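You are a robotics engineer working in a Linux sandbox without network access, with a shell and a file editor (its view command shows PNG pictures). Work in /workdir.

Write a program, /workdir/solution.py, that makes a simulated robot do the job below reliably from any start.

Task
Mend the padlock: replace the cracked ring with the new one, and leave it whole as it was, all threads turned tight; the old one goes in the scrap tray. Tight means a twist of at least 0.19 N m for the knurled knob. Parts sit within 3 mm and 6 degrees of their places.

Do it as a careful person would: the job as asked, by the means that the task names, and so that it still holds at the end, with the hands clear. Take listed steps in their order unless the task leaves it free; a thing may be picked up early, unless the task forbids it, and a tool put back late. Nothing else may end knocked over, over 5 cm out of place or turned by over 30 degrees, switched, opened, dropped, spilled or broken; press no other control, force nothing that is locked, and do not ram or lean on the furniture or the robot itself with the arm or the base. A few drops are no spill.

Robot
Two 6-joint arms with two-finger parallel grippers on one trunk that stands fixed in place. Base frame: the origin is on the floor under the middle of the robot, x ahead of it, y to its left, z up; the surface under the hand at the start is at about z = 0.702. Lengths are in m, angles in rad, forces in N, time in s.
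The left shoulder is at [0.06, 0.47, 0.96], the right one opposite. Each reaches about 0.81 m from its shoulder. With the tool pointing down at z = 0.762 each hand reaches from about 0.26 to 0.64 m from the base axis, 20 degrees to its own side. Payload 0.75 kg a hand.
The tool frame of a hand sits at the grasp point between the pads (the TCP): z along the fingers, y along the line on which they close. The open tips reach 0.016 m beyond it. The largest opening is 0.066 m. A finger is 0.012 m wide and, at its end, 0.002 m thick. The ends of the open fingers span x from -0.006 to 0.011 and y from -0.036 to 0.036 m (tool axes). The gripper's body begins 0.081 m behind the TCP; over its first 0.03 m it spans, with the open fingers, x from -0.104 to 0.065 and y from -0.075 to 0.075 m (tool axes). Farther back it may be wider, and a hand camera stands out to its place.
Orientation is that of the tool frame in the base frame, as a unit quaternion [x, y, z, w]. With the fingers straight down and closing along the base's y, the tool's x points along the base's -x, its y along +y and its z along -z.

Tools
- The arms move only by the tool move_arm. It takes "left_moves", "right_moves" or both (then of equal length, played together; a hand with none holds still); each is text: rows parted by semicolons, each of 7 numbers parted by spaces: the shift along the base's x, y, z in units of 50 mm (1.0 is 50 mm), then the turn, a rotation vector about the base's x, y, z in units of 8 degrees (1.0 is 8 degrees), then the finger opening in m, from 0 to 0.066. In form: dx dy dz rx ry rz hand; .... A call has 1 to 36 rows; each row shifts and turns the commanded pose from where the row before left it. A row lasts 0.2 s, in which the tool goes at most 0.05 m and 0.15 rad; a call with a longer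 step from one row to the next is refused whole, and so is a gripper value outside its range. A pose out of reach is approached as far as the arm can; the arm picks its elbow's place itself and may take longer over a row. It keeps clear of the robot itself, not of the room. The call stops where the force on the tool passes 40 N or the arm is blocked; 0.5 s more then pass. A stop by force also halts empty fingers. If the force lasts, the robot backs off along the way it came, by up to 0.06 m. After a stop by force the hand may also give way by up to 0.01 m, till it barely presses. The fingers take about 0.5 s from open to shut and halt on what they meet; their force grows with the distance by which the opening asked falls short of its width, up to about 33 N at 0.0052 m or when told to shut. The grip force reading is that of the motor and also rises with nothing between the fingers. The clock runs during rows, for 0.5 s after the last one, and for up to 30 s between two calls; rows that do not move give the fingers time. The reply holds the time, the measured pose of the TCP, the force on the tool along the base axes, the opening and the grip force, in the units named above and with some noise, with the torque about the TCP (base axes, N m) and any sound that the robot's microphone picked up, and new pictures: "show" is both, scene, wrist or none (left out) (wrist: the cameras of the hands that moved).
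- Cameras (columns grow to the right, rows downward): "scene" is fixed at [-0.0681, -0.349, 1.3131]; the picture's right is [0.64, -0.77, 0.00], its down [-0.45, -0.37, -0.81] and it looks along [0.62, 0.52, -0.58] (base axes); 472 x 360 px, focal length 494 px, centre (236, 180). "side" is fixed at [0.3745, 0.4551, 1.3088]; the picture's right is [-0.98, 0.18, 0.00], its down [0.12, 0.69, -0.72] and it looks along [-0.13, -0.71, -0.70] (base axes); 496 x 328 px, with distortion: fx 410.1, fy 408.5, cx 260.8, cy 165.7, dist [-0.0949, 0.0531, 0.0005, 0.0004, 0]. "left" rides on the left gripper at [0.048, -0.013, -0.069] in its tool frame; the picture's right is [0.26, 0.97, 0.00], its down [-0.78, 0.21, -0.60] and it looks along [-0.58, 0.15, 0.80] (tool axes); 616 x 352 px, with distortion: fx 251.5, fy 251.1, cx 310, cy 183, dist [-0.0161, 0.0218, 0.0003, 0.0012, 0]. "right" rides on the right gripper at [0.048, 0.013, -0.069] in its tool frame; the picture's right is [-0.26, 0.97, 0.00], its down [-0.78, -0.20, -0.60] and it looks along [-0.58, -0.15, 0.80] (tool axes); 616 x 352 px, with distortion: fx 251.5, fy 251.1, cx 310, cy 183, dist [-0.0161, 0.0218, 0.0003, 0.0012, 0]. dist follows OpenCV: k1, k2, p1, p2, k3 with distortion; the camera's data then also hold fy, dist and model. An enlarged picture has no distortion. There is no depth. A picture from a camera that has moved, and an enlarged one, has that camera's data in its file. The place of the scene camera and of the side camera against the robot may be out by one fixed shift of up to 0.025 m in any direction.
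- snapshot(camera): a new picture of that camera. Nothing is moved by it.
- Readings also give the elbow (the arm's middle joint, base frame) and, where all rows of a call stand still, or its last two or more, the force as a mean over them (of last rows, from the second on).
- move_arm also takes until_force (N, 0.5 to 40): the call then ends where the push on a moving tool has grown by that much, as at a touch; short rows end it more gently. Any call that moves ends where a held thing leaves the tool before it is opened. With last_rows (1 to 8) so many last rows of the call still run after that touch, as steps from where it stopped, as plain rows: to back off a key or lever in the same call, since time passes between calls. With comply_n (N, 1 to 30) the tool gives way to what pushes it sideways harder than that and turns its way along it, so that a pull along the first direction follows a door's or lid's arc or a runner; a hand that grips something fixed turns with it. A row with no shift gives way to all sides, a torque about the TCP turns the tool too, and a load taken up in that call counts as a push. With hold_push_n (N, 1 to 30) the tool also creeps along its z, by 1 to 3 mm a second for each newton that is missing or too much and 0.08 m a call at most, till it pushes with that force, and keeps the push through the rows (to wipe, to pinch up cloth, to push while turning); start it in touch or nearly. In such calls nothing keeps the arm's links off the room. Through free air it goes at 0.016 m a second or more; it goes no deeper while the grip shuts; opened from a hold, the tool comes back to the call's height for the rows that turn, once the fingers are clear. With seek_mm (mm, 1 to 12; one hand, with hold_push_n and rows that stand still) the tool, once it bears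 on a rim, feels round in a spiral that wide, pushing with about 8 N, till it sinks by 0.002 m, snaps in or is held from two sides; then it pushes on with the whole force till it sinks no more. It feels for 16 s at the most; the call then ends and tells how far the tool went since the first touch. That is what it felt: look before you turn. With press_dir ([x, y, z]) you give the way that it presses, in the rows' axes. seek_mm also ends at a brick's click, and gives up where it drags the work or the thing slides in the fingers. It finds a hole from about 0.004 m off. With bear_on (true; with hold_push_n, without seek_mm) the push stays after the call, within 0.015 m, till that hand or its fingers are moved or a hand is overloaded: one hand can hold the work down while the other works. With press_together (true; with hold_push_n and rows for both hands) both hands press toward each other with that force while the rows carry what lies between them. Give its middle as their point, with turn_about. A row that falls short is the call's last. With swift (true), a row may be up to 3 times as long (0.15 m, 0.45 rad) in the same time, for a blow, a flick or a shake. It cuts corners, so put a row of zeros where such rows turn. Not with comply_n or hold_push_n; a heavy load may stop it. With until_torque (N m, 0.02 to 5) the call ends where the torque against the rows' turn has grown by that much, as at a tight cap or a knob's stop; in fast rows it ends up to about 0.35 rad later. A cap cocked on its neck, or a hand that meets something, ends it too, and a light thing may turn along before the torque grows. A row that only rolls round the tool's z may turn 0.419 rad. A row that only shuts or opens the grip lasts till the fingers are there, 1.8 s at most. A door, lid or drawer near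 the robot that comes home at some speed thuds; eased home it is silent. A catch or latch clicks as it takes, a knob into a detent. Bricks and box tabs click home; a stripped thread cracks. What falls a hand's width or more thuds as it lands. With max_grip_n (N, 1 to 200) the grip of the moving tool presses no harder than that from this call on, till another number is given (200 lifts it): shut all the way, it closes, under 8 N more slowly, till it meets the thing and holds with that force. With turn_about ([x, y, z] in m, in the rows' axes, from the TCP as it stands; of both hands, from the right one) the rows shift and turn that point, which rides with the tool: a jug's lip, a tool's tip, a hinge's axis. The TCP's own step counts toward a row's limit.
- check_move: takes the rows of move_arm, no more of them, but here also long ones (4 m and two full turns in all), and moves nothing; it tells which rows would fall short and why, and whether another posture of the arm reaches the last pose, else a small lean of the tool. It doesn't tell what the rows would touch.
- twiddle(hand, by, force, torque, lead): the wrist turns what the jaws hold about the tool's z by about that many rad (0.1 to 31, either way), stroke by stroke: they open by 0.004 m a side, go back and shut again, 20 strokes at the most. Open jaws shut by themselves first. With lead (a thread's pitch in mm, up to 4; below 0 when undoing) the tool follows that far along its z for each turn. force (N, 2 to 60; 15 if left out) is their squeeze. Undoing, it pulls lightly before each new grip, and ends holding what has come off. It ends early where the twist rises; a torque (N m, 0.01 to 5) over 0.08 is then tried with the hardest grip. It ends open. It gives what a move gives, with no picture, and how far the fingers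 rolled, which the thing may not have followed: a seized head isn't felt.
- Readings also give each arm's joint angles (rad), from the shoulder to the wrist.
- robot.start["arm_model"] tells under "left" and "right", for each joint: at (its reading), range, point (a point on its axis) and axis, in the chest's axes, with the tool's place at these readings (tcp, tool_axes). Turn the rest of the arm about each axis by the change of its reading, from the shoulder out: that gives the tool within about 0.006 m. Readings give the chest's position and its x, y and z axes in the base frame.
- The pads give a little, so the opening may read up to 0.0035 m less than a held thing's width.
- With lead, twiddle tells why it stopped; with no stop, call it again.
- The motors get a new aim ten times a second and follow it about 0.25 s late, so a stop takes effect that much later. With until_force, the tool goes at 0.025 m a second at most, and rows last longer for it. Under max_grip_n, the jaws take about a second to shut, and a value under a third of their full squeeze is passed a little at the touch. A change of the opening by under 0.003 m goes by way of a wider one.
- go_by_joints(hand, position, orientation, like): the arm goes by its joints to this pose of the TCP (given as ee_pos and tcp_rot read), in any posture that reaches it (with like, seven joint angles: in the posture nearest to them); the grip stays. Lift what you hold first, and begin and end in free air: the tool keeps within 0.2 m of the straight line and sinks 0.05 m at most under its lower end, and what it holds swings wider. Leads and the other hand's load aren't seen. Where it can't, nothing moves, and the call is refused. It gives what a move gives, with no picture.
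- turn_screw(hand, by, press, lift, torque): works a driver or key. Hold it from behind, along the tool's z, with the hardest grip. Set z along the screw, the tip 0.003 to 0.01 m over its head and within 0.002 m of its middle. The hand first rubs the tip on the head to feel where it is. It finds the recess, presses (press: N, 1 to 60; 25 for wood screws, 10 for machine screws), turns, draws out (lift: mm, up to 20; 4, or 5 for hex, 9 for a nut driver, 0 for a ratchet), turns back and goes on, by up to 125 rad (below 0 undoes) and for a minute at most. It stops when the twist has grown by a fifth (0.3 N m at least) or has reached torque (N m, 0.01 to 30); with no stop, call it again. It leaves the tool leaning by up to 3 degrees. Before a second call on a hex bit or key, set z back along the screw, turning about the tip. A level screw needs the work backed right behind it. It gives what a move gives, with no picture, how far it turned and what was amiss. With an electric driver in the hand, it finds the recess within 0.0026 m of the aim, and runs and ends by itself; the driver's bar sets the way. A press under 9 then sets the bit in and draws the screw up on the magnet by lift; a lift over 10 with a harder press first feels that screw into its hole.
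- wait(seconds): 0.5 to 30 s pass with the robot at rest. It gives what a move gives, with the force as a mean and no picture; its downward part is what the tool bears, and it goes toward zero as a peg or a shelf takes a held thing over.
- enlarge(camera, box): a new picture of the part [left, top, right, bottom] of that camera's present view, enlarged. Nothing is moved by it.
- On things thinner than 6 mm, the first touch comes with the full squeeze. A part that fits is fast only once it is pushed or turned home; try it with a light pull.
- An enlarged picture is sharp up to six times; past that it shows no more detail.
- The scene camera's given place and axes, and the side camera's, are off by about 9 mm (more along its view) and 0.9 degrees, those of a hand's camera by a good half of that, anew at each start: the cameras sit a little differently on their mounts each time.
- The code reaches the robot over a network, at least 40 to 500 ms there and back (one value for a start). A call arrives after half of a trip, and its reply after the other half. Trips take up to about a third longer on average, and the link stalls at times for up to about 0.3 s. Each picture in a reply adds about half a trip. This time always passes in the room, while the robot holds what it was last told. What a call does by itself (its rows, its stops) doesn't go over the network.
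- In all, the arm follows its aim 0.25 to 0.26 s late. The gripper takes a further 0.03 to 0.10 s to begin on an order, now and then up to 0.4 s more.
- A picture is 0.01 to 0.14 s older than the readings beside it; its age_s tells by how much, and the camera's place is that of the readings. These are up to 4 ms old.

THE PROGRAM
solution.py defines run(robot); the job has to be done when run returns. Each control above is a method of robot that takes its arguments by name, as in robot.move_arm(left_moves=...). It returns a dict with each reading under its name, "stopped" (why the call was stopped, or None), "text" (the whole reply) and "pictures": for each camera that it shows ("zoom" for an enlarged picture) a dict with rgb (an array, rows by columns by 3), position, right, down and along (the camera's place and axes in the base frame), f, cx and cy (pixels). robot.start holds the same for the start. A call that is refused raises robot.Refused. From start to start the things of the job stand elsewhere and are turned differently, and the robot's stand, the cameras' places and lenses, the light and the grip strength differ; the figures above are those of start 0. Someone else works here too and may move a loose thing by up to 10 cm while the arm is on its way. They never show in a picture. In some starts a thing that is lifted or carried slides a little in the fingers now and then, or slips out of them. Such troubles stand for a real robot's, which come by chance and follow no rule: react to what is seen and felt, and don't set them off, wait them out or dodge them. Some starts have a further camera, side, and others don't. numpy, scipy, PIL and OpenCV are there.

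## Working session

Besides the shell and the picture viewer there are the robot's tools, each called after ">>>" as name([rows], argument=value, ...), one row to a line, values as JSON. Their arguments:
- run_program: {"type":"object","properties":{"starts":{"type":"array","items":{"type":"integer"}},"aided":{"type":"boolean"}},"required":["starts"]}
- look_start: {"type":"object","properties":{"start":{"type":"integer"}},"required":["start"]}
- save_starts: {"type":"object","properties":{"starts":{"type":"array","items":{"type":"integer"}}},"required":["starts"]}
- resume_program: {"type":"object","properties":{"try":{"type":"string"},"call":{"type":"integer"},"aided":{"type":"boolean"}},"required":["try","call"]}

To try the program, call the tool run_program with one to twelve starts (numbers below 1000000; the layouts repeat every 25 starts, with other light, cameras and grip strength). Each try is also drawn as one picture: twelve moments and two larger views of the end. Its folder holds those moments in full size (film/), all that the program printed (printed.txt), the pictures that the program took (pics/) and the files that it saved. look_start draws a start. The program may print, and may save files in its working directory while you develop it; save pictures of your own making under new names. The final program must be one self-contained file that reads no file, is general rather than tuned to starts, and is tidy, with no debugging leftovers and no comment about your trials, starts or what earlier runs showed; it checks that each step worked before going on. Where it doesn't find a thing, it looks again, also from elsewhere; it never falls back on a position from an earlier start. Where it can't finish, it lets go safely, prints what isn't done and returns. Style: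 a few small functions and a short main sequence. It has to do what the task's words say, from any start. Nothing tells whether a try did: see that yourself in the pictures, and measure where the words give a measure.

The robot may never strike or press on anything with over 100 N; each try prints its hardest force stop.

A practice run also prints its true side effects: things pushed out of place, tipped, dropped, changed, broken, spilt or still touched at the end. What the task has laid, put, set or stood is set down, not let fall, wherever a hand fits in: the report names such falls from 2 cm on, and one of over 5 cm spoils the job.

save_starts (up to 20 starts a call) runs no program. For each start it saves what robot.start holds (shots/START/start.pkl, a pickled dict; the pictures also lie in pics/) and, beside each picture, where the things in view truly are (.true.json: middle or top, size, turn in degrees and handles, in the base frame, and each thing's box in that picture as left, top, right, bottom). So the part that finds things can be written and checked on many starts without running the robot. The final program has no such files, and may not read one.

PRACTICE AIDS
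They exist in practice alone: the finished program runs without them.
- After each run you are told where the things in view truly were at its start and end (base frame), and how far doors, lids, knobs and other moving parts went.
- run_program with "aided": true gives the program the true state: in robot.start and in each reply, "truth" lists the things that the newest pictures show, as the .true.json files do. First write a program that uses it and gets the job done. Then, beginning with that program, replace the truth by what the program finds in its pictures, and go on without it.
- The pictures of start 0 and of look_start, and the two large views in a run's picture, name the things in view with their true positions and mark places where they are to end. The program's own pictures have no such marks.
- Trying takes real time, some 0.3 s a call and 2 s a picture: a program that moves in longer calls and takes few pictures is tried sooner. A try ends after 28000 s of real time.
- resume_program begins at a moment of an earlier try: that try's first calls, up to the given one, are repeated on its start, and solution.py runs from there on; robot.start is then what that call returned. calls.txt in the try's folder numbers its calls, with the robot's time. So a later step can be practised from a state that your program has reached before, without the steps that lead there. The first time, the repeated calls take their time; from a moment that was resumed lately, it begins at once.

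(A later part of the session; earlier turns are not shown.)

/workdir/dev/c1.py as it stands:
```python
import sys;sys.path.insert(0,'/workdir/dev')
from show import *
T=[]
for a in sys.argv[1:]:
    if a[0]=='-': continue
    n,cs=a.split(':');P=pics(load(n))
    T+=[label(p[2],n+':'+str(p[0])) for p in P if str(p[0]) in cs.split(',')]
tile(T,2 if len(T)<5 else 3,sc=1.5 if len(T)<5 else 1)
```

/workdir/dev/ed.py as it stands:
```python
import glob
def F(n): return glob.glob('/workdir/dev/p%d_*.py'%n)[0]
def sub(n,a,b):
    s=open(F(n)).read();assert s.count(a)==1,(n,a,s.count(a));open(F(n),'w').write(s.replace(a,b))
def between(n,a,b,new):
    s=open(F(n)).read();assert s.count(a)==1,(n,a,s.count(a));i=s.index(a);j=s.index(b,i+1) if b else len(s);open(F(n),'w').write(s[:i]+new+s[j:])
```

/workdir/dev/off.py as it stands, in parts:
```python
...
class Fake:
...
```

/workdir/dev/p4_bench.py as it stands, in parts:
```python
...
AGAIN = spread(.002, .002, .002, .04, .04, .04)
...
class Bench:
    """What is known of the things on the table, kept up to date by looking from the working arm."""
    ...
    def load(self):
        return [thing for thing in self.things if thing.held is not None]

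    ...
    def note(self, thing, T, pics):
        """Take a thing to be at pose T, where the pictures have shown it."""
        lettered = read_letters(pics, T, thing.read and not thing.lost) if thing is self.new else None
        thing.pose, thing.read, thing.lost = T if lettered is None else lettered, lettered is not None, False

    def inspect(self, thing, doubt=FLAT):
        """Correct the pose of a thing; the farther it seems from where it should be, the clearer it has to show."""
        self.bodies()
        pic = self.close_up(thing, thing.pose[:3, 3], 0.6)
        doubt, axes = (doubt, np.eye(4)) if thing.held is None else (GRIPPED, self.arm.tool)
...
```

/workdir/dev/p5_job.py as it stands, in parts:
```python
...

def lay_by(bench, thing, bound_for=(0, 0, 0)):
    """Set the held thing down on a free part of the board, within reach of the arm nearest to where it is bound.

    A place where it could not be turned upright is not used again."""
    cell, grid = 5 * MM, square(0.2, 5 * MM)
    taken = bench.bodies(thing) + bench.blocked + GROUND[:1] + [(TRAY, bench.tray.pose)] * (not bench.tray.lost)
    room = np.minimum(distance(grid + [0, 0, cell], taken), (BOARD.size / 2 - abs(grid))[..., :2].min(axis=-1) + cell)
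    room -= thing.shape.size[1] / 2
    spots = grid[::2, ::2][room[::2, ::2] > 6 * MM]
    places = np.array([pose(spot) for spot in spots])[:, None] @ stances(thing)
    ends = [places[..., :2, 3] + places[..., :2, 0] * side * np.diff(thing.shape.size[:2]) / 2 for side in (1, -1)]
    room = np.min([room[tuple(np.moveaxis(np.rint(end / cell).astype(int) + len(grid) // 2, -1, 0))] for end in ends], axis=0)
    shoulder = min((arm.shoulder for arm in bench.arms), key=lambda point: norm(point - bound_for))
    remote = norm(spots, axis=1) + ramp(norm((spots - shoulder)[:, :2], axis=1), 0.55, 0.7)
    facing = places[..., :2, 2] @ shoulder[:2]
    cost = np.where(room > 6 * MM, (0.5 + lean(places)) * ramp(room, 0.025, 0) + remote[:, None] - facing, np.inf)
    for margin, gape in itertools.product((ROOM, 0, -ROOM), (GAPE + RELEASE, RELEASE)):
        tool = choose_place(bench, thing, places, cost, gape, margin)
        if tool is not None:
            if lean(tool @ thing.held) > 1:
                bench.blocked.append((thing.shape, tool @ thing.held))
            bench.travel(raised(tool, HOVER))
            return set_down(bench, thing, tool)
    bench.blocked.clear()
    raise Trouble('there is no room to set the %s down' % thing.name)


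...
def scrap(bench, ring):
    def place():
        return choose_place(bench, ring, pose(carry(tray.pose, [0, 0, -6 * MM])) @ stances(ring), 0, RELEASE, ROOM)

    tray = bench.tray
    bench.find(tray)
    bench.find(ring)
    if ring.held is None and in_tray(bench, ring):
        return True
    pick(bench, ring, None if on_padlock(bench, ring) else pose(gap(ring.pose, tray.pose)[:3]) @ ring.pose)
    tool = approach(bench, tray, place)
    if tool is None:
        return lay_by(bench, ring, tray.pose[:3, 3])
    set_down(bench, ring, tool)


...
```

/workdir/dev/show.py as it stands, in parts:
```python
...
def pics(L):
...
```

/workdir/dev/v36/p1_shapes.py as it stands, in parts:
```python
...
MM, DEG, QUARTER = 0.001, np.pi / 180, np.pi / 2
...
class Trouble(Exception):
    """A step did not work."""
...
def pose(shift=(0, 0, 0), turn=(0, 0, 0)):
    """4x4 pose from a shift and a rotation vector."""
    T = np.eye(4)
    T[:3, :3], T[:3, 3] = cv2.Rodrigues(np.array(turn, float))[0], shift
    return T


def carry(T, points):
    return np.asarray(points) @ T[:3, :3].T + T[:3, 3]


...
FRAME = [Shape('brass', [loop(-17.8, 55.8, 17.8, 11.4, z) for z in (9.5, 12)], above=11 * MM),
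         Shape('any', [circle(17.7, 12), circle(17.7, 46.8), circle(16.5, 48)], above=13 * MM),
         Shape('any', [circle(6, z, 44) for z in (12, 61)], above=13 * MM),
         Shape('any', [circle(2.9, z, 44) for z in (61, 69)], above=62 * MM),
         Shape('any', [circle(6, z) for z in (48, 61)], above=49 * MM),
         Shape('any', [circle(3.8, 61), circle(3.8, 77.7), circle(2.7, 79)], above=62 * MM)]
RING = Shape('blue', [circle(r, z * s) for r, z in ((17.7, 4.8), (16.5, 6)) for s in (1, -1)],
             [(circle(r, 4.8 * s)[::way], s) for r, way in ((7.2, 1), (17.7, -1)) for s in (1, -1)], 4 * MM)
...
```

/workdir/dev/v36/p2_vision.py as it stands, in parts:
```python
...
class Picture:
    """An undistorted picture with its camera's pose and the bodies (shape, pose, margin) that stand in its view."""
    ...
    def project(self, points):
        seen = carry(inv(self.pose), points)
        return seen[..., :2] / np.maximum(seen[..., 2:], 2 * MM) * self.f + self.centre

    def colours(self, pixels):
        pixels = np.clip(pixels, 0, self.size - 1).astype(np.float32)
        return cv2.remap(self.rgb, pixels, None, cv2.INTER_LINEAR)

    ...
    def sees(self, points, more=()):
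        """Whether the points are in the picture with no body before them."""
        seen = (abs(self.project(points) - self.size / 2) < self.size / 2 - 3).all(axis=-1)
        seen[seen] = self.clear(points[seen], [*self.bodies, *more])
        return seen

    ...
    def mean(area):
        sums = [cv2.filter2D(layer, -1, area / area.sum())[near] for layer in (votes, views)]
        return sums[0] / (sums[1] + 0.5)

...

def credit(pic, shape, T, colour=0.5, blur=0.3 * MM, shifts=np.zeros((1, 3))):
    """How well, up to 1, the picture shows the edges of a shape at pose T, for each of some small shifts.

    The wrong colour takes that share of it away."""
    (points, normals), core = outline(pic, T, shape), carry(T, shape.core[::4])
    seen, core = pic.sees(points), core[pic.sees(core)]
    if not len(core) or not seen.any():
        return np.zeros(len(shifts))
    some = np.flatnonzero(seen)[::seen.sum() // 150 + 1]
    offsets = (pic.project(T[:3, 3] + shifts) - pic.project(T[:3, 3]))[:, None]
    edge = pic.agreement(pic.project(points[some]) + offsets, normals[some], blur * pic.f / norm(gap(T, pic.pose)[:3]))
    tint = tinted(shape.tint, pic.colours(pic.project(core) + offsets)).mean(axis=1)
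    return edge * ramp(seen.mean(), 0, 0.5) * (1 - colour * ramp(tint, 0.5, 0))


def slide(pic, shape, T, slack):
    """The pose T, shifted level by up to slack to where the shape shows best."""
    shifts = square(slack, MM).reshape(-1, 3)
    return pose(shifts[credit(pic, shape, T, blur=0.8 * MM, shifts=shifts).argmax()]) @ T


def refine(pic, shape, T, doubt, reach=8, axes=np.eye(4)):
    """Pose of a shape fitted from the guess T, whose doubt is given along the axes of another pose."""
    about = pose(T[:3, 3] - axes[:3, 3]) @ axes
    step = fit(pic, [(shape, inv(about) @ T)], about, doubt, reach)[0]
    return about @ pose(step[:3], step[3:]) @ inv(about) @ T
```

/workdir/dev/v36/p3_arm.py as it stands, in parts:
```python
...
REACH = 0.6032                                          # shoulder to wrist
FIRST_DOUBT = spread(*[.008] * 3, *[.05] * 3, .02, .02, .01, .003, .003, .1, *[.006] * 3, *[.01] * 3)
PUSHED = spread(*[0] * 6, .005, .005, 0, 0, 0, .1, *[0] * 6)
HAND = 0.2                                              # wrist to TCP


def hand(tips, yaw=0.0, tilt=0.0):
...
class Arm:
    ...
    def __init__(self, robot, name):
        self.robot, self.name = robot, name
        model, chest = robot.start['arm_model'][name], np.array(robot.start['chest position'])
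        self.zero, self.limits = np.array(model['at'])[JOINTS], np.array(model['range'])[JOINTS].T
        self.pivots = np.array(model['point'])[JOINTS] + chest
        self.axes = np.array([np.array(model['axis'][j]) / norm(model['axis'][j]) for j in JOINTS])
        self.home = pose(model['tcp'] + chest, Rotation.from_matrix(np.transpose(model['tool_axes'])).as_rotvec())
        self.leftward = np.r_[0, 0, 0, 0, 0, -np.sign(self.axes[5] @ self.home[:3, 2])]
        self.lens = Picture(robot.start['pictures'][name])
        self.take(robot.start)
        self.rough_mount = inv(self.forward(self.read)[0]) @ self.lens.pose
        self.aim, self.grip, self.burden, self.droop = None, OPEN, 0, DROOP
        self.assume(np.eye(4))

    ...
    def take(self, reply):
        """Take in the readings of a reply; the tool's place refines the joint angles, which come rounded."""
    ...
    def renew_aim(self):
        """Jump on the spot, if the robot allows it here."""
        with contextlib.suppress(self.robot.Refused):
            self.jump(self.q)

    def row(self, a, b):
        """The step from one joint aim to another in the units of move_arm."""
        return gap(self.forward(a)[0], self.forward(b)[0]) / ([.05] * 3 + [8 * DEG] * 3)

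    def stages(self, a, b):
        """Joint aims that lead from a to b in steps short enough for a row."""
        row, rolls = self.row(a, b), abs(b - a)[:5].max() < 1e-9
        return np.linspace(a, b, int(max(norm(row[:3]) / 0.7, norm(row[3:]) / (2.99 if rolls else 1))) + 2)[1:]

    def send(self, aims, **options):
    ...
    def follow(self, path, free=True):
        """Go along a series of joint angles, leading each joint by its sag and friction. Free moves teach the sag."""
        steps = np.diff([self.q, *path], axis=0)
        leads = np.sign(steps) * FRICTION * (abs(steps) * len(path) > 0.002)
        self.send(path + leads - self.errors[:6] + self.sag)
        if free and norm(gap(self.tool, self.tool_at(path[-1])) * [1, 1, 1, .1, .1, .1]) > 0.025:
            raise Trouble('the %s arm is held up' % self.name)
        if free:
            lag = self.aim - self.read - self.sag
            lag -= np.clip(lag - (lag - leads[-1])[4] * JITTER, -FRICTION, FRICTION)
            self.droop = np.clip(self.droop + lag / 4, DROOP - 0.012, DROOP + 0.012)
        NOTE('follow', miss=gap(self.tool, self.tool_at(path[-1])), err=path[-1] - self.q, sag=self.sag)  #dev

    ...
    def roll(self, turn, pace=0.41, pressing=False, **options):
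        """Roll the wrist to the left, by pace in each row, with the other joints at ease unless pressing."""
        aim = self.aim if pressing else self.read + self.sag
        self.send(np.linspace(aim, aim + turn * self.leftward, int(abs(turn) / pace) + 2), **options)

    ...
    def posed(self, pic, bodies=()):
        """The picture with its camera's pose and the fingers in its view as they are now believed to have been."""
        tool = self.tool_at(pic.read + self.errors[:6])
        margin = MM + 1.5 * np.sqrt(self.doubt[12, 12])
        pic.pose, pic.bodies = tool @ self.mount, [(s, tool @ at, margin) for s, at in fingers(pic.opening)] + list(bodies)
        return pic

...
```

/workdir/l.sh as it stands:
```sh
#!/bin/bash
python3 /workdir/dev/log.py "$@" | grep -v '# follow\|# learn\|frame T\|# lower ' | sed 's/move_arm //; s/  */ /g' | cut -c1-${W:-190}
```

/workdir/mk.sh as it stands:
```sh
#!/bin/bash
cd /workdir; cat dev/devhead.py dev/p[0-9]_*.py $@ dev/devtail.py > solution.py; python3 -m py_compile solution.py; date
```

View /workdir/v/a.png

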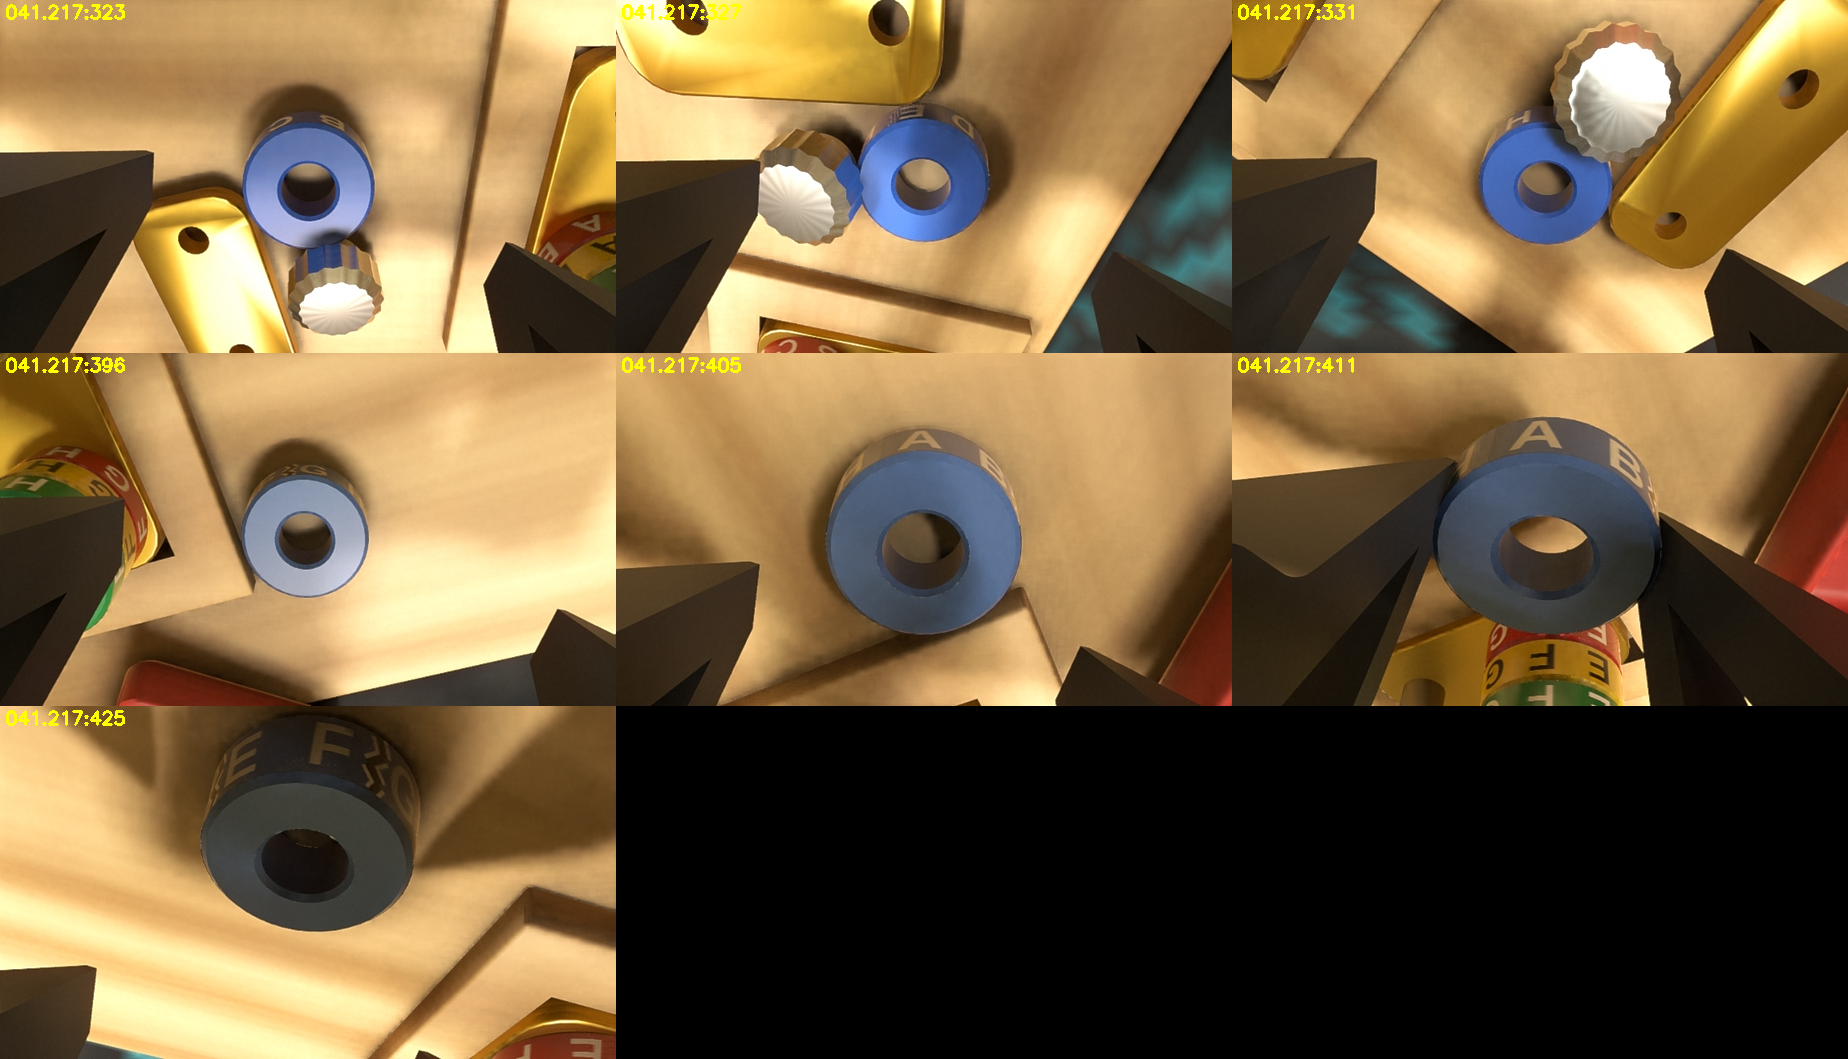

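```bash
cd /workdir && cat > /tmp/e.py <<'E'
exec(open('/workdir/dev/ed.py').read())
sub(2,'''def credit(pic''','''def cracked(pic, T):
    """Whether a thin dark line runs right across the top of a ring at pose T."""
    angle, radius = np.meshgrid(np.arange(360) * DEG, np.linspace(9, 15, 13) * MM)
    points = carry(T, np.dstack([radius * np.cos(angle), radius * np.sin(angle), 0 * angle + RING.size[2] / 2]))
    seen = pic.sees(points) & (T[:3, 2] @ pic.pose[:3, 2] < -0.5)
    blue = pic.colours(pic.project(points))[..., 2] * seen
    dark = seen & (blue < 0.6 * np.minimum(np.roll(blue, 15, 1), np.roll(blue, -15, 1)))
    return dark.any(axis=1).mean() > 0.8


def credit(pic''')
sub(3,'''        self.pivots = np.array''','''        self.limits[0, 4] = LEAST_WRIST_BEND
        self.pivots = np.array''')
sub(3,'''FIRST_DOUBT = ''','''HAND = 0.2                                              # wrist to TCP
LEAST_WRIST_BEND = 0.2                                  # a straighter wrist can't swing the tool every way
FIRST_DOUBT = ''')
sub(3,'''*[0] * 6)
HAND = 0.2                                              # wrist to TCP
''','''*[0] * 6)
''')
sub(3,'''        return np.linspace(a, b, int(max(norm(row[:3]) / 0.7, norm(row[3:]) / (2.99 if rolls else 1))) + 2)[1:]
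''','''        aims = np.linspace(a, b, int(max(norm(row[:3]) / 0.7, norm(row[3:]) / (2.99 if rolls else 1))) + 2)
        return [b] if len(aims) == 2 else [q for ends in zip(aims, aims[1:]) for q in self.stages(*ends)]
''')
sub(3,'''            raise Trouble('the %s arm is held up' % self.name)''','''            self.renew_aim()
            raise Trouble('the %s arm is held up' % self.name)''')
sub(5,'''def lay_by(bench, thing, bound_for=(0, 0, 0)):
    """Set the held thing down on a free part of the board, within reach of the arm nearest to where it is bound.
''','''def lay_by(bench, thing, taker=None):
    """Set the held thing down on a free part of the board, within reach of the arm that is to take it.
''')
sub(5,'''    shoulder = min((arm.shoulder for arm in bench.arms), key=lambda point: norm(point - bound_for))
''','''    shoulder = (taker or bench.arms[0]).shoulder
''')
sub(5,'''lay_by(bench, ring, tray.pose[:3, 3])''','''lay_by(bench, ring, min(bench.arms, key=lambda arm: norm(arm.shoulder - tray.pose[:3, 3])))''')
E
python3 /tmp/e.py; cd dev; export OMP_NUM_THREADS=1 OPENBLAS_NUM_THREADS=1; cat > crack.py <<'E'
from off import *
import pickle,os
def stat(pic,T):
    angle, radius = np.meshgrid(np.arange(360) * DEG, np.linspace(9, 15, 13) * MM)
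    points = carry(T, np.dstack([radius * np.cos(angle), radius * np.sin(angle), 0 * angle + RING.size[2] / 2]))
    seen = pic.sees(points) & (T[:3, 2] @ pic.pose[:3, 2] < -0.5)
    blue = pic.colours(pic.project(points))[..., 2] * seen
    ratio=np.where(seen,blue/(1e-3+np.minimum(np.roll(blue, 15, 1), np.roll(blue, -15, 1))),9).min(axis=1)
    return min(np.sort(ratio)[10],2)
R={'new ring':[],'cracked ring':[]}
for d in sorted(sum([glob.glob('/workdir/runs/%03d_*'%int(r)) for r in sys.argv[1:]],[])):
    L=pickle.load(open(d+'/log.pkl','rb'));b=Bench(Fake(L[0][2]));c=0
    for n,k,r in L[1:]:
        if n not in('note','dots','dots0'):
            c+=1
            if n=='enlarge': cam,raw=k['camera'],r['pictures']['zoom']
            elif n!='snapshot':
                for a in b.arms: a.take(r)
        if n=='dots0' and 'step' in k:
            for a in b.arms: a.__dict__.update({q:v for s in k['arms'] if s['name']==a.name for q,v in s.items() if q in('errors','rough_board','doubt')})
        if n=='note' and r['text']=='inspect' and k['thing'] in R and k['share']>.45 and c>45:
            a=[a for a in b.arms if a.name==cam][0]
            if not a.errors.any(): continue
            pic=Picture(raw);pic.read,pic.opening=a.read,a.opening;a.posed(pic,[(s,np.eye(4),.5*MM) for s in FRAME])
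            T=refine(pic,RING,slide(pic,RING,k['T'],7*MM),AGAIN,8)
            if credit(pic,RING,T)[0]>.5: R[k['thing']].append((round(float(stat(pic,T)),2),os.path.basename(d),c))
for k,v in R.items():
    v.sort();print(k,len(v),np.percentile([x[0] for x in v],[0,1,5,25,50,75,90,95]));print(v[:14] if k=='new ring' else [x for x in v if .52<x[0]<2])
E
python3 crack.py 32 35 36 & python3 crack.py 38 41 29 > /tmp/o2; wait; cat /tmp/o2
```

```text
new ring 158 [0.63  0.75  0.81  0.92  0.965 0.98  0.99  2.   ]
[(0.63, '032_start129', 198), (0.75, '036_start183', 261), (0.75, '036_start186', 335), (0.76, '032_start128', 191), (0.76, '036_start195', 240), (0.79, '035_start161', 238), (0.8, '032_start128', 171), (0.81, '032_start141', 206), (0.81, '035_start156', 195), (0.81, '035_start170', 196), (0.82, '032_start137', 191), (0.82, '036_start175', 212), (0.83, '032_start132', 189), (0.83, '035_start158', 225)]
cracked ring 121 [0.21 0.22 0.22 0.26 0.29 0.44 0.51 0.54]
[(0.53, '035_start156', 390), (0.53, '035_start161', 435), (0.54, '035_start168', 478), (0.54, '036_start181', 414), (0.54, '036_start183', 476), (0.58, '036_start193', 568)]bash: 15000 Killed                     python3 crack.py 38 41 29 > /tmp/o2
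```

```bash
cd /workdir && cat > /tmp/e.py <<'E'
exec(open('/workdir/dev/ed.py').read())
sub(2,'blue < 0.6 *','blue < 0.45 *')
sub(4,'''lettered is not None, False
''','''lettered is not None, False
        if thing.read and cracked(pics[-1], thing.pose):
            self.old.pose, self.new.pose = self.new.pose, self.old.pose
            self.old.held, self.new.held, self.new.lost = self.new.held, None, True
            raise Trouble('the ring taken for the new one is the cracked one')
''')
E
python3 /tmp/e.py; ./mk.sh; echo "041_start217 354" > dev/resume.txt; W=150 ./l.sh 041.221 | sed -n '/STEP step=fit_on/,$p' | grep -E "STEP|TROUBLE|match|inspect|letters|seated|lowered" | head -42; cd dev;  OMP_NUM_THREADS=1 python3 crack.py 28 29
```

```text
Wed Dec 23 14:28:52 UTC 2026
210 # STEP step=fit_on thing=new ring
210 # seated miss=[ 92.4 -62.3 50.1][ 8.9 28.8 -35.2]
214 # inspect thing=new ring step=[ 0.3 0.8 -0.4][-0.1 0.3 1. ] share=0.9048 T=[-92. 62.9 3.5] yaw 41.4 tilt 29.3
214 # letters score=0.7498 next=0.5745 flip=0 turn=0 seen=0.1569
222 # inspect thing=new ring step=[ 0.8 -0.6 1.2][-1.3 2. -0.1] share=0.8324 T=[-91.1 59.2 46.2] yaw 41.2 tilt 27.6
222 # letters score=0.95 next=0.6856 flip=0 turn=0 seen=0.304
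226 # inspect thing=new ring step=[-0.2 0.5 0.1][ 0.4 -0.1 0.2] share=0.8833 T=[ -0.9 1.4 100.7] yaw 0.2 tilt 0.7
226 # letters score=0.9901 next=0.6808 flip=0 turn=0 seen=0.3074
238 # lowered miss=[ -1. 0.4 -12.8][-0.1 0.1 -0.1]
241 # lowered miss=[ 0. -0.2 -0.9][ 0. -0. 0.2]
245 # inspect thing=new ring step=[ 0.3 -0.2 0.6][-0. -0. -0.8] share=0.9175 T=[ 0.5 -1.1 54.6] yaw 0.7 tilt 0.0
245 # letters score=1.041 next=0.7362 flip=0 turn=1 seen=0.3079
245 # STEP step=fit_on thing=new ring
245 # seated miss=[-0.1 0.2 -0.6][ 0. 0. -0.6]
245 # STEP step=fit_on thing=end plate
245 # seated miss=[ -11.4 -110.5 60.8][-0.1 -0.1 91.6]
249 # inspect thing=end plate step=[0.2 0.6 0.2][-0.1 0. 0.7] share=0.8332 T=[ 31. 110.5 4.4] yaw -89.9 tilt 0.1
254 # inspect thing=end plate step=[ 0. -0.8 0.9][-0. 0.3 -0.3] share=0.7364 T=[ 30.6 110.4 41.5] yaw -90.3 tilt 0.6
259 # TROUBLE why=DROPPED end plate at [ 34. 103. 64.]
259 # STEP step=fit_on thing=end plate
276 # inspect thing=end plate share=0.6927 T=[ 32.6 104.1 4. ] yaw -86.4 tilt 0.0
276 # seated miss=[ -13.2 -104.3 61. ][-0. 0. 87.8]
281 # inspect thing=end plate step=[-0.4 0.1 0.1][ 0.1 0. -0.3] share=0.8769 T=[ 32.2 104.3 4.1] yaw -86.7 tilt 0.1
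287 # inspect thing=end plate step=[-0.1 -0.2 0.1][ 0.9 -0.4 0.9] share=0.8407 T=[ 33.7 104.5 44.7] yaw -85.6 tilt 1.2
292 # TROUBLE why=DROPPED end plate at [ 23. 22. 111.]
292 # STEP step=fit_on thing=end plate
307 # inspect thing=end plate share=0.3356 T=[27.2 53. 22.6] yaw 61.4 tilt 28.3
316 # match thing=brass score=0.8769 T=[28.9 55.7 4. ] yaw 60.0 tilt 0.0
329 # inspect thing=end plate share=0.7631 T=[26. 54.3 11.2] yaw 57.9 tilt 8.3
329 # seated miss=[ -6.6 -54.7 53.8][ 7.7 -4. -56.4]
333 # inspect thing=end plate step=[ 0.1 -0.7 0.2][-0.2 0.1 -0.6] share=0.8443 T=[26.1 53.6 11.4] yaw 57.3 tilt 8.5
340 # inspect thing=end plate step=[-0.1 -0.2 0.5][-1.2 -0.3 0.6] share=0.7716 T=[29. 51.2 57.7] yaw 58.0 tilt 10.3
343 # inspect thing=end plate step=[ 0.7 0.3 -1.1][ 0.4 -1.3 -0.3] share=0.8057 T=[20.5 0.6 98.6] yaw 0.0 tilt 4.9
357 # TROUBLE why=something is in the way of the hand
357 # STEP step=fit_on thing=end plate
361 # seated miss=[ 0.5 0.3 -17.9][2.9 2.9 0.1]
364 # inspect thing=end plate step=[ 0.2 0. -0.2][ 0.2 3.1 -0.2] share=0.8168 T=[ 21.2 -2.2 103.1] yaw 0.1 tilt 3.3
377 # lowered miss=[-0.9 -0.2 -4. ][ 1.9 1.7 -0.1]
379 # lowered miss=[-0.3 -0.9 0. ][1.8 1.3 0.1]
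383 # inspect thing=end plate step=[-0.3 -0.5 0.2][0.1 0.2 0.3] share=0.8685 T=[19.2 -0.4 64.8] yaw 2.1 tilt 0.2
383 # STEP step=fit_on thing=end plate
383 # seated miss=[-0.5 0.2 0.2][-0.1 -0.2 -0.2]
new ring 125 [0.64  0.682 0.774 0.9   0.96  0.98  2.    2.   ]
[(0.64, '029_start145', 178), (0.67, '028_start120', 187), (0.72, '029_start136', 232), (0.73, '028_start119', 180), (0.76, '028_start113', 219), (0.76, '029_start125', 207), (0.77, '028_start120', 207), (0.79, '029_start131', 206), (0.83, '028_start113', 198), (0.83, '029_start125', 190), (0.84, '029_start145', 195), (0.85, '028_start112', 173), (0.85, '029_start126', 214), (0.86, '028_start122', 208)]
cracked ring 73 [0.17   0.2204 0.25   0.26   0.29   0.41   0.488  0.508 ]
[(0.53, '028_start116', 396), (0.56, '028_start123', 383), (0.57, '029_start133', 505)]
```

>>> resume_program(try="041_start217", call=354)

```text
start 217: the program ran to its end; ended at 1615 s after 579 calls; force stops 0; side effects: none; picture: runs/042_start217/film.png
truly, at the start (base frame, m): letter ring middle [0.425, 0.1, 0.73], turned -90.0 degrees; letter ring middle [0.425, 0.1, 0.742], turned -90.0 degrees; letter ring middle [0.425, 0.1, 0.754], turned -90.0 degrees; new ring middle [0.473, 0.257, 0.718], turned -142.0 degrees; end plate middle [0.444, 0.1, 0.777], turned -90.0 degrees; knurled knob middle [0.425, 0.1, 0.792], turned -90.0 degrees; cracked ring middle [0.425, 0.1, 0.766], turned -90.0 degrees; scrap top [0.324, 0.106, 0.714], turned -39.0 degrees; padlock frame middle [0.444, 0.1, 0.751], turned -90.0 degrees; scrap tray middle [0.323, 0.106, 0.721], turned -39.0 degrees; mending board middle [0.425, 0.1, 0.711], turned -90.0 degrees; striped rag middle [0.82, 0.22, 0.956], its own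 corners [[0.787, 0.402, 0.942], [0.748, 0.094, 0.942], [0.916, 0.107, 0.942], [0.934, 0.294, 0.942]], 60% lying open; steel tray middle [0.61, 0.575, 0.716], turned -88.0 degrees
truly, at the end (base frame, m): letter ring middle [0.425, 0.101, 0.73], turned -87.0 degrees; letter ring middle [0.425, 0.101, 0.742], turned -87.0 degrees; letter ring middle [0.425, 0.101, 0.754], turned -87.0 degrees; new ring middle [0.472, 0.241, 0.718], turned -73.0 degrees; end plate middle [0.402, 0.209, 0.716], turned -77.0 degrees; knurled knob middle [0.417, 0.175, 0.723], turned -94.0 degrees; cracked ring middle [0.425, 0.101, 0.766], turned -98.0 degrees; scrap top [0.32, 0.104, 0.713], turned -38.0 degrees
Trouble: the new ring is not where it should be
Trouble: the ring taken for the new one is the cracked one
Trouble: the new ring does not go over the spindle
Trouble: the new ring does not go over the spindle
Trouble: the new ring does not go over the spindle
Trouble: the new ring does not go over the spindle
Trouble: the new ring does not go over the spindle
Trouble: the new ring does not go over the spindle
Not done: fit the new ring, put the end plate back, screw the knob tight, see that the cracked ring is still in the tray
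```

```bash
cd /workdir && W=150 ./l.sh 042.217 | grep -E "TROUBLE|inspect|letters|set down|pick" | head -40
```

```text
358 # inspect thing=new ring step=[ 2.3 -2.5 0. ][-0. -0. 0.1] share=0.207 T=[ 50. 155.9 6. ] yaw 4.8 tilt 180.0
358 # TROUBLE why=the new ring is not where it should be
374 # inspect thing=new ring share=0.1674 T=[ 40.4 177.3 13.3] yaw -155.6 tilt 85.3
396 # inspect thing=new ring share=0.6215 T=[-22.7 -55.7 6. ] yaw 139.6 tilt 180.0
396 # letters score=0.3485 next=0.2934 flip=0 turn=-129 seen=0.8749
401 # inspect thing=new ring step=[-0.9 -0.4 -1.6][-0.1 0.2 0. ] share=0.8609 T=[-23.6 -56.1 4.4] yaw 139.7 tilt 179.8
401 # letters score=0 next=0 flip=0 turn=0 seen=0
405 # inspect thing=new ring step=[0.6 0.9 0.5][ 0.6 -0.3 1.6] share=0.9 T=[-23. -55.2 5. ] yaw 141.2 tilt 179.5
405 # letters score=0.7054 next=0.5343 flip=0 turn=-128 seen=0.2699
405 # pick T=[-23. -55.2 5. ] yaw -90.8 tilt 179.5 tool=[-22.4 -54.6 19.7] yaw -132.8 tilt 169.6
411 # inspect thing=new ring step=[-0.9 -0.8 2.5][-0.8 -0.3 -0.1] share=0.8406 T=[-26. -55.6 41.1] yaw -91.1 tilt 179.8
411 # letters score=0.9965 next=0.5012 flip=0 turn=1 seen=0.3012
413 # set down T=[-40. -80. 12.5] yaw 73.8 tilt 154.7 tool=[-45. -82.8 23. ] yaw 30.0 tilt 165.0
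423 # inspect thing=new ring step=[0.9 1.9 1.1][ 0.1 0. -0. ] share=0.9178 T=[-39.2 -79.3 7.1] yaw 71.1 tilt 179.9
423 # letters score=0.12 next=0 flip=0 turn=0 seen=0
427 # inspect thing=new ring step=[-0.1 -0.6 -0.2][-0. 0.3 -0.7] share=0.8689 T=[-39.3 -79.9 6.9] yaw 70.4 tilt 179.7
427 # letters score=0.7289 next=0.4683 flip=0 turn=-3 seen=0.365
427 # pick T=[-39.3 -79.9 6.9] yaw 73.4 tilt 179.7 tool=[-47.4 -79.2 22.2] yaw 175.3 tilt 140.3
433 # inspect thing=new ring step=[-1.5 0. 0.3][-0.1 0.5 0.5] share=0.6596 T=[-40.5 -83.8 46.1] yaw 73.8 tilt 179.1
433 # letters score=0.586 next=0.2985 flip=0 turn=1 seen=0.3539
435 # set down T=[ 30. -80. 12.5] yaw 49.1 tilt 154.5 tool=[ 31. -80.5 28.3] yaw 150.0 tilt 165.0
445 # inspect thing=new ring step=[-1.5 -0. 0.5][-0. -0. -1.8] share=0.92 T=[ 30.8 -82.8 6.5] yaw 45.8 tilt 179.9
445 # letters score=0.7028 next=0.4707 flip=0 turn=1 seen=0.3022
449 # inspect thing=new ring step=[ 0.1 -0.2 0.3][ 0.1 0.3 -0.5] share=0.8976 T=[ 30.9 -82.9 6.8] yaw 44.3 tilt 179.7
449 # letters score=0.5889 next=0.4076 flip=0 turn=0 seen=0.1376
449 # pick T=[ 30.9 -82.9 6.8] yaw 44.3 tilt 179.7 tool=[ 21.5 -82.3 21.3] yaw 176.2 tilt 135.3
455 # inspect thing=new ring step=[-0.8 -0.1 0.7][0. 0.3 0.1] share=0.7655 T=[ 29.7 -85.6 44.4] yaw 44.1 tilt 179.2
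455 # letters score=0.4043 next=0.2744 flip=0 turn=0 seen=0.3546
457 # set down T=[50. 80. 17.7] yaw 165.0 tilt 89.7 tool=[53.6 93.7 25.3] yaw -105.0 tilt 135.0
466 # inspect thing=new ring step=[ 1.8 -1.4 0.8][-0.2 0. -0.1] share=0.6404 T=[51.8 78.6 18.5] yaw 164.5 tilt 89.8
466 # letters score=0.533 next=0.3468 flip=0 turn=-6 seen=0.4056
471 # inspect thing=new ring step=[-0.1 0.1 -0.1][-1.1 0.3 -0.3] share=0.6723 T=[51.6 78.7 18.4] yaw 165.3 tilt 88.7
471 # letters score=0.5873 next=0.4234 flip=0 turn=-6 seen=0.4083
471 # pick T=[51.6 78.7 18.4] yaw 165.3 tilt 88.7 tool=[49.2 70.7 32. ] yaw 74.3 tilt 161.3
478 # inspect thing=new ring step=[-0.2 1.3 2.6][ 1. -0.3 0. ] share=0.7482 T=[51.5 80.4 57.1] yaw 164.0 tilt 89.9
478 # letters score=0.4658 next=0.3036 flip=0 turn=-7 seen=0.3526
480 # set down T=[ 50. 140. 12.6] yaw -156.5 tilt 26.2 tool=[ 51.8 144.7 25.3] yaw 75.0 tilt 135.0
489 # inspect thing=new ring step=[ 1. -0.1 0.7][ 0. -0.2 1.7] share=0.9361 T=[ 52.6 140.2 6.7] yaw -151.7 tilt 0.2
489 # letters score=0.2632 next=0.2616 flip=0 turn=-8 seen=0.07371
493 # inspect thing=new ring step=[-0.5 1.5 0.4][-0. 0. 0.8] share=0.9219 T=[ 52.1 141.6 7.1] yaw -150.9 tilt 0.1
```

```bash
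cd /workdir; W=150 ./l.sh 042.217 489 560 | grep -E "TROUBLE|inspect|letters|set down|pick" | head -24; cd dev; python3 c1.py -n 042.217:489,493,499,500,501,502,503,504,505
```

```text
489 # inspect thing=new ring step=[ 1. -0.1 0.7][ 0. -0.2 1.7] share=0.9361 T=[ 52.6 140.2 6.7] yaw -151.7 tilt 0.2
489 # letters score=0.2632 next=0.2616 flip=0 turn=-8 seen=0.07371
493 # inspect thing=new ring step=[-0.5 1.5 0.4][-0. 0. 0.8] share=0.9219 T=[ 52.1 141.6 7.1] yaw -150.9 tilt 0.1
493 # letters score=0.5478 next=0.425 flip=0 turn=-8 seen=0.1527
493 # pick T=[ 52.1 141.6 7.1] yaw -150.9 tilt 0.1 tool=[ 50.9 138.3 20.1] yaw 71.1 tilt 179.9
500 # inspect thing=new ring step=[ 0.3 -0.3 -0.5][ 0.2 -0.8 0.1] share=0.8653 T=[ 54.6 139.1 46.4] yaw -150.6 tilt 1.2
500 # letters score=0.63 next=0.44 flip=0 turn=-7 seen=0.2331
504 # inspect thing=new ring step=[ 0.2 0.5 -0.7][ 1.5 -1.5 0.6] share=0.8765 T=[ 0.6 2.2 97.8] yaw 0.6 tilt 1.9
504 # letters score=0.5515 next=0.4296 flip=0 turn=-8 seen=0.2077
523 # inspect thing=new ring step=[-0.3 -0.6 -0.1][0. 0.4 1.6] share=0.9211 T=[-0.2 -0.4 53.9] yaw 2.7 tilt 0.4
523 # letters score=0.6518 next=0.5629 flip=0 turn=-10 seen=0.1602
527 # inspect thing=new ring step=[ 0.4 -0.6 0.1][-0.1 0.1 1. ] share=0.8678 T=[ 0.2 -1. 53.9] yaw 3.8 tilt 0.5
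527 # letters score=0.6813 next=0.5649 flip=0 turn=-12 seen=0.3274
531 # inspect thing=new ring step=[-0.6 -0.1 -0. ][-0.1 -0. 2.4] share=0.8854 T=[-0.4 -1.1 53.9] yaw 6.2 tilt 0.5
531 # letters score=0.7401 next=0.5988 flip=0 turn=-15 seen=0.3254
531 # TROUBLE why=the ring taken for the new one is the cracked one
546 # inspect thing=new ring share=0.9206 T=[-103.2 6.2 8.2] yaw 177.7 tilt 8.5
546 # letters score=0.8402 next=0.4556 flip=0 turn=90 seen=0.8544
550 # inspect thing=new ring step=[-0.2 -0. 0.4][-0. 0.2 -0.2] share=0.9309 T=[-103.4 6.2 8.6] yaw -92.4 tilt 8.3
550 # letters score=0.9374 next=0.6644 flip=0 turn=0 seen=0.1697
550 # pick T=[-103.4 6.2 8.6] yaw -92.4 tilt 8.3 tool=[-107.4 3.5 21.2] yaw 51.9 tilt 171.7
556 # inspect thing=new ring step=[-0.4 -0.6 -0.1][0.1 0.3 0.5] share=0.9035 T=[-103. 3.8 46.7] yaw -92.0 tilt 7.9
556 # letters score=1.029 next=0.7401 flip=0 turn=0 seen=0.2243
560 # inspect thing=new ring step=[-0. 0. 0.1][-0. 0. -0.] share=0.8901 T=[ -0.7 -1.4 100.5] yaw -0.0 tilt 0.1
```

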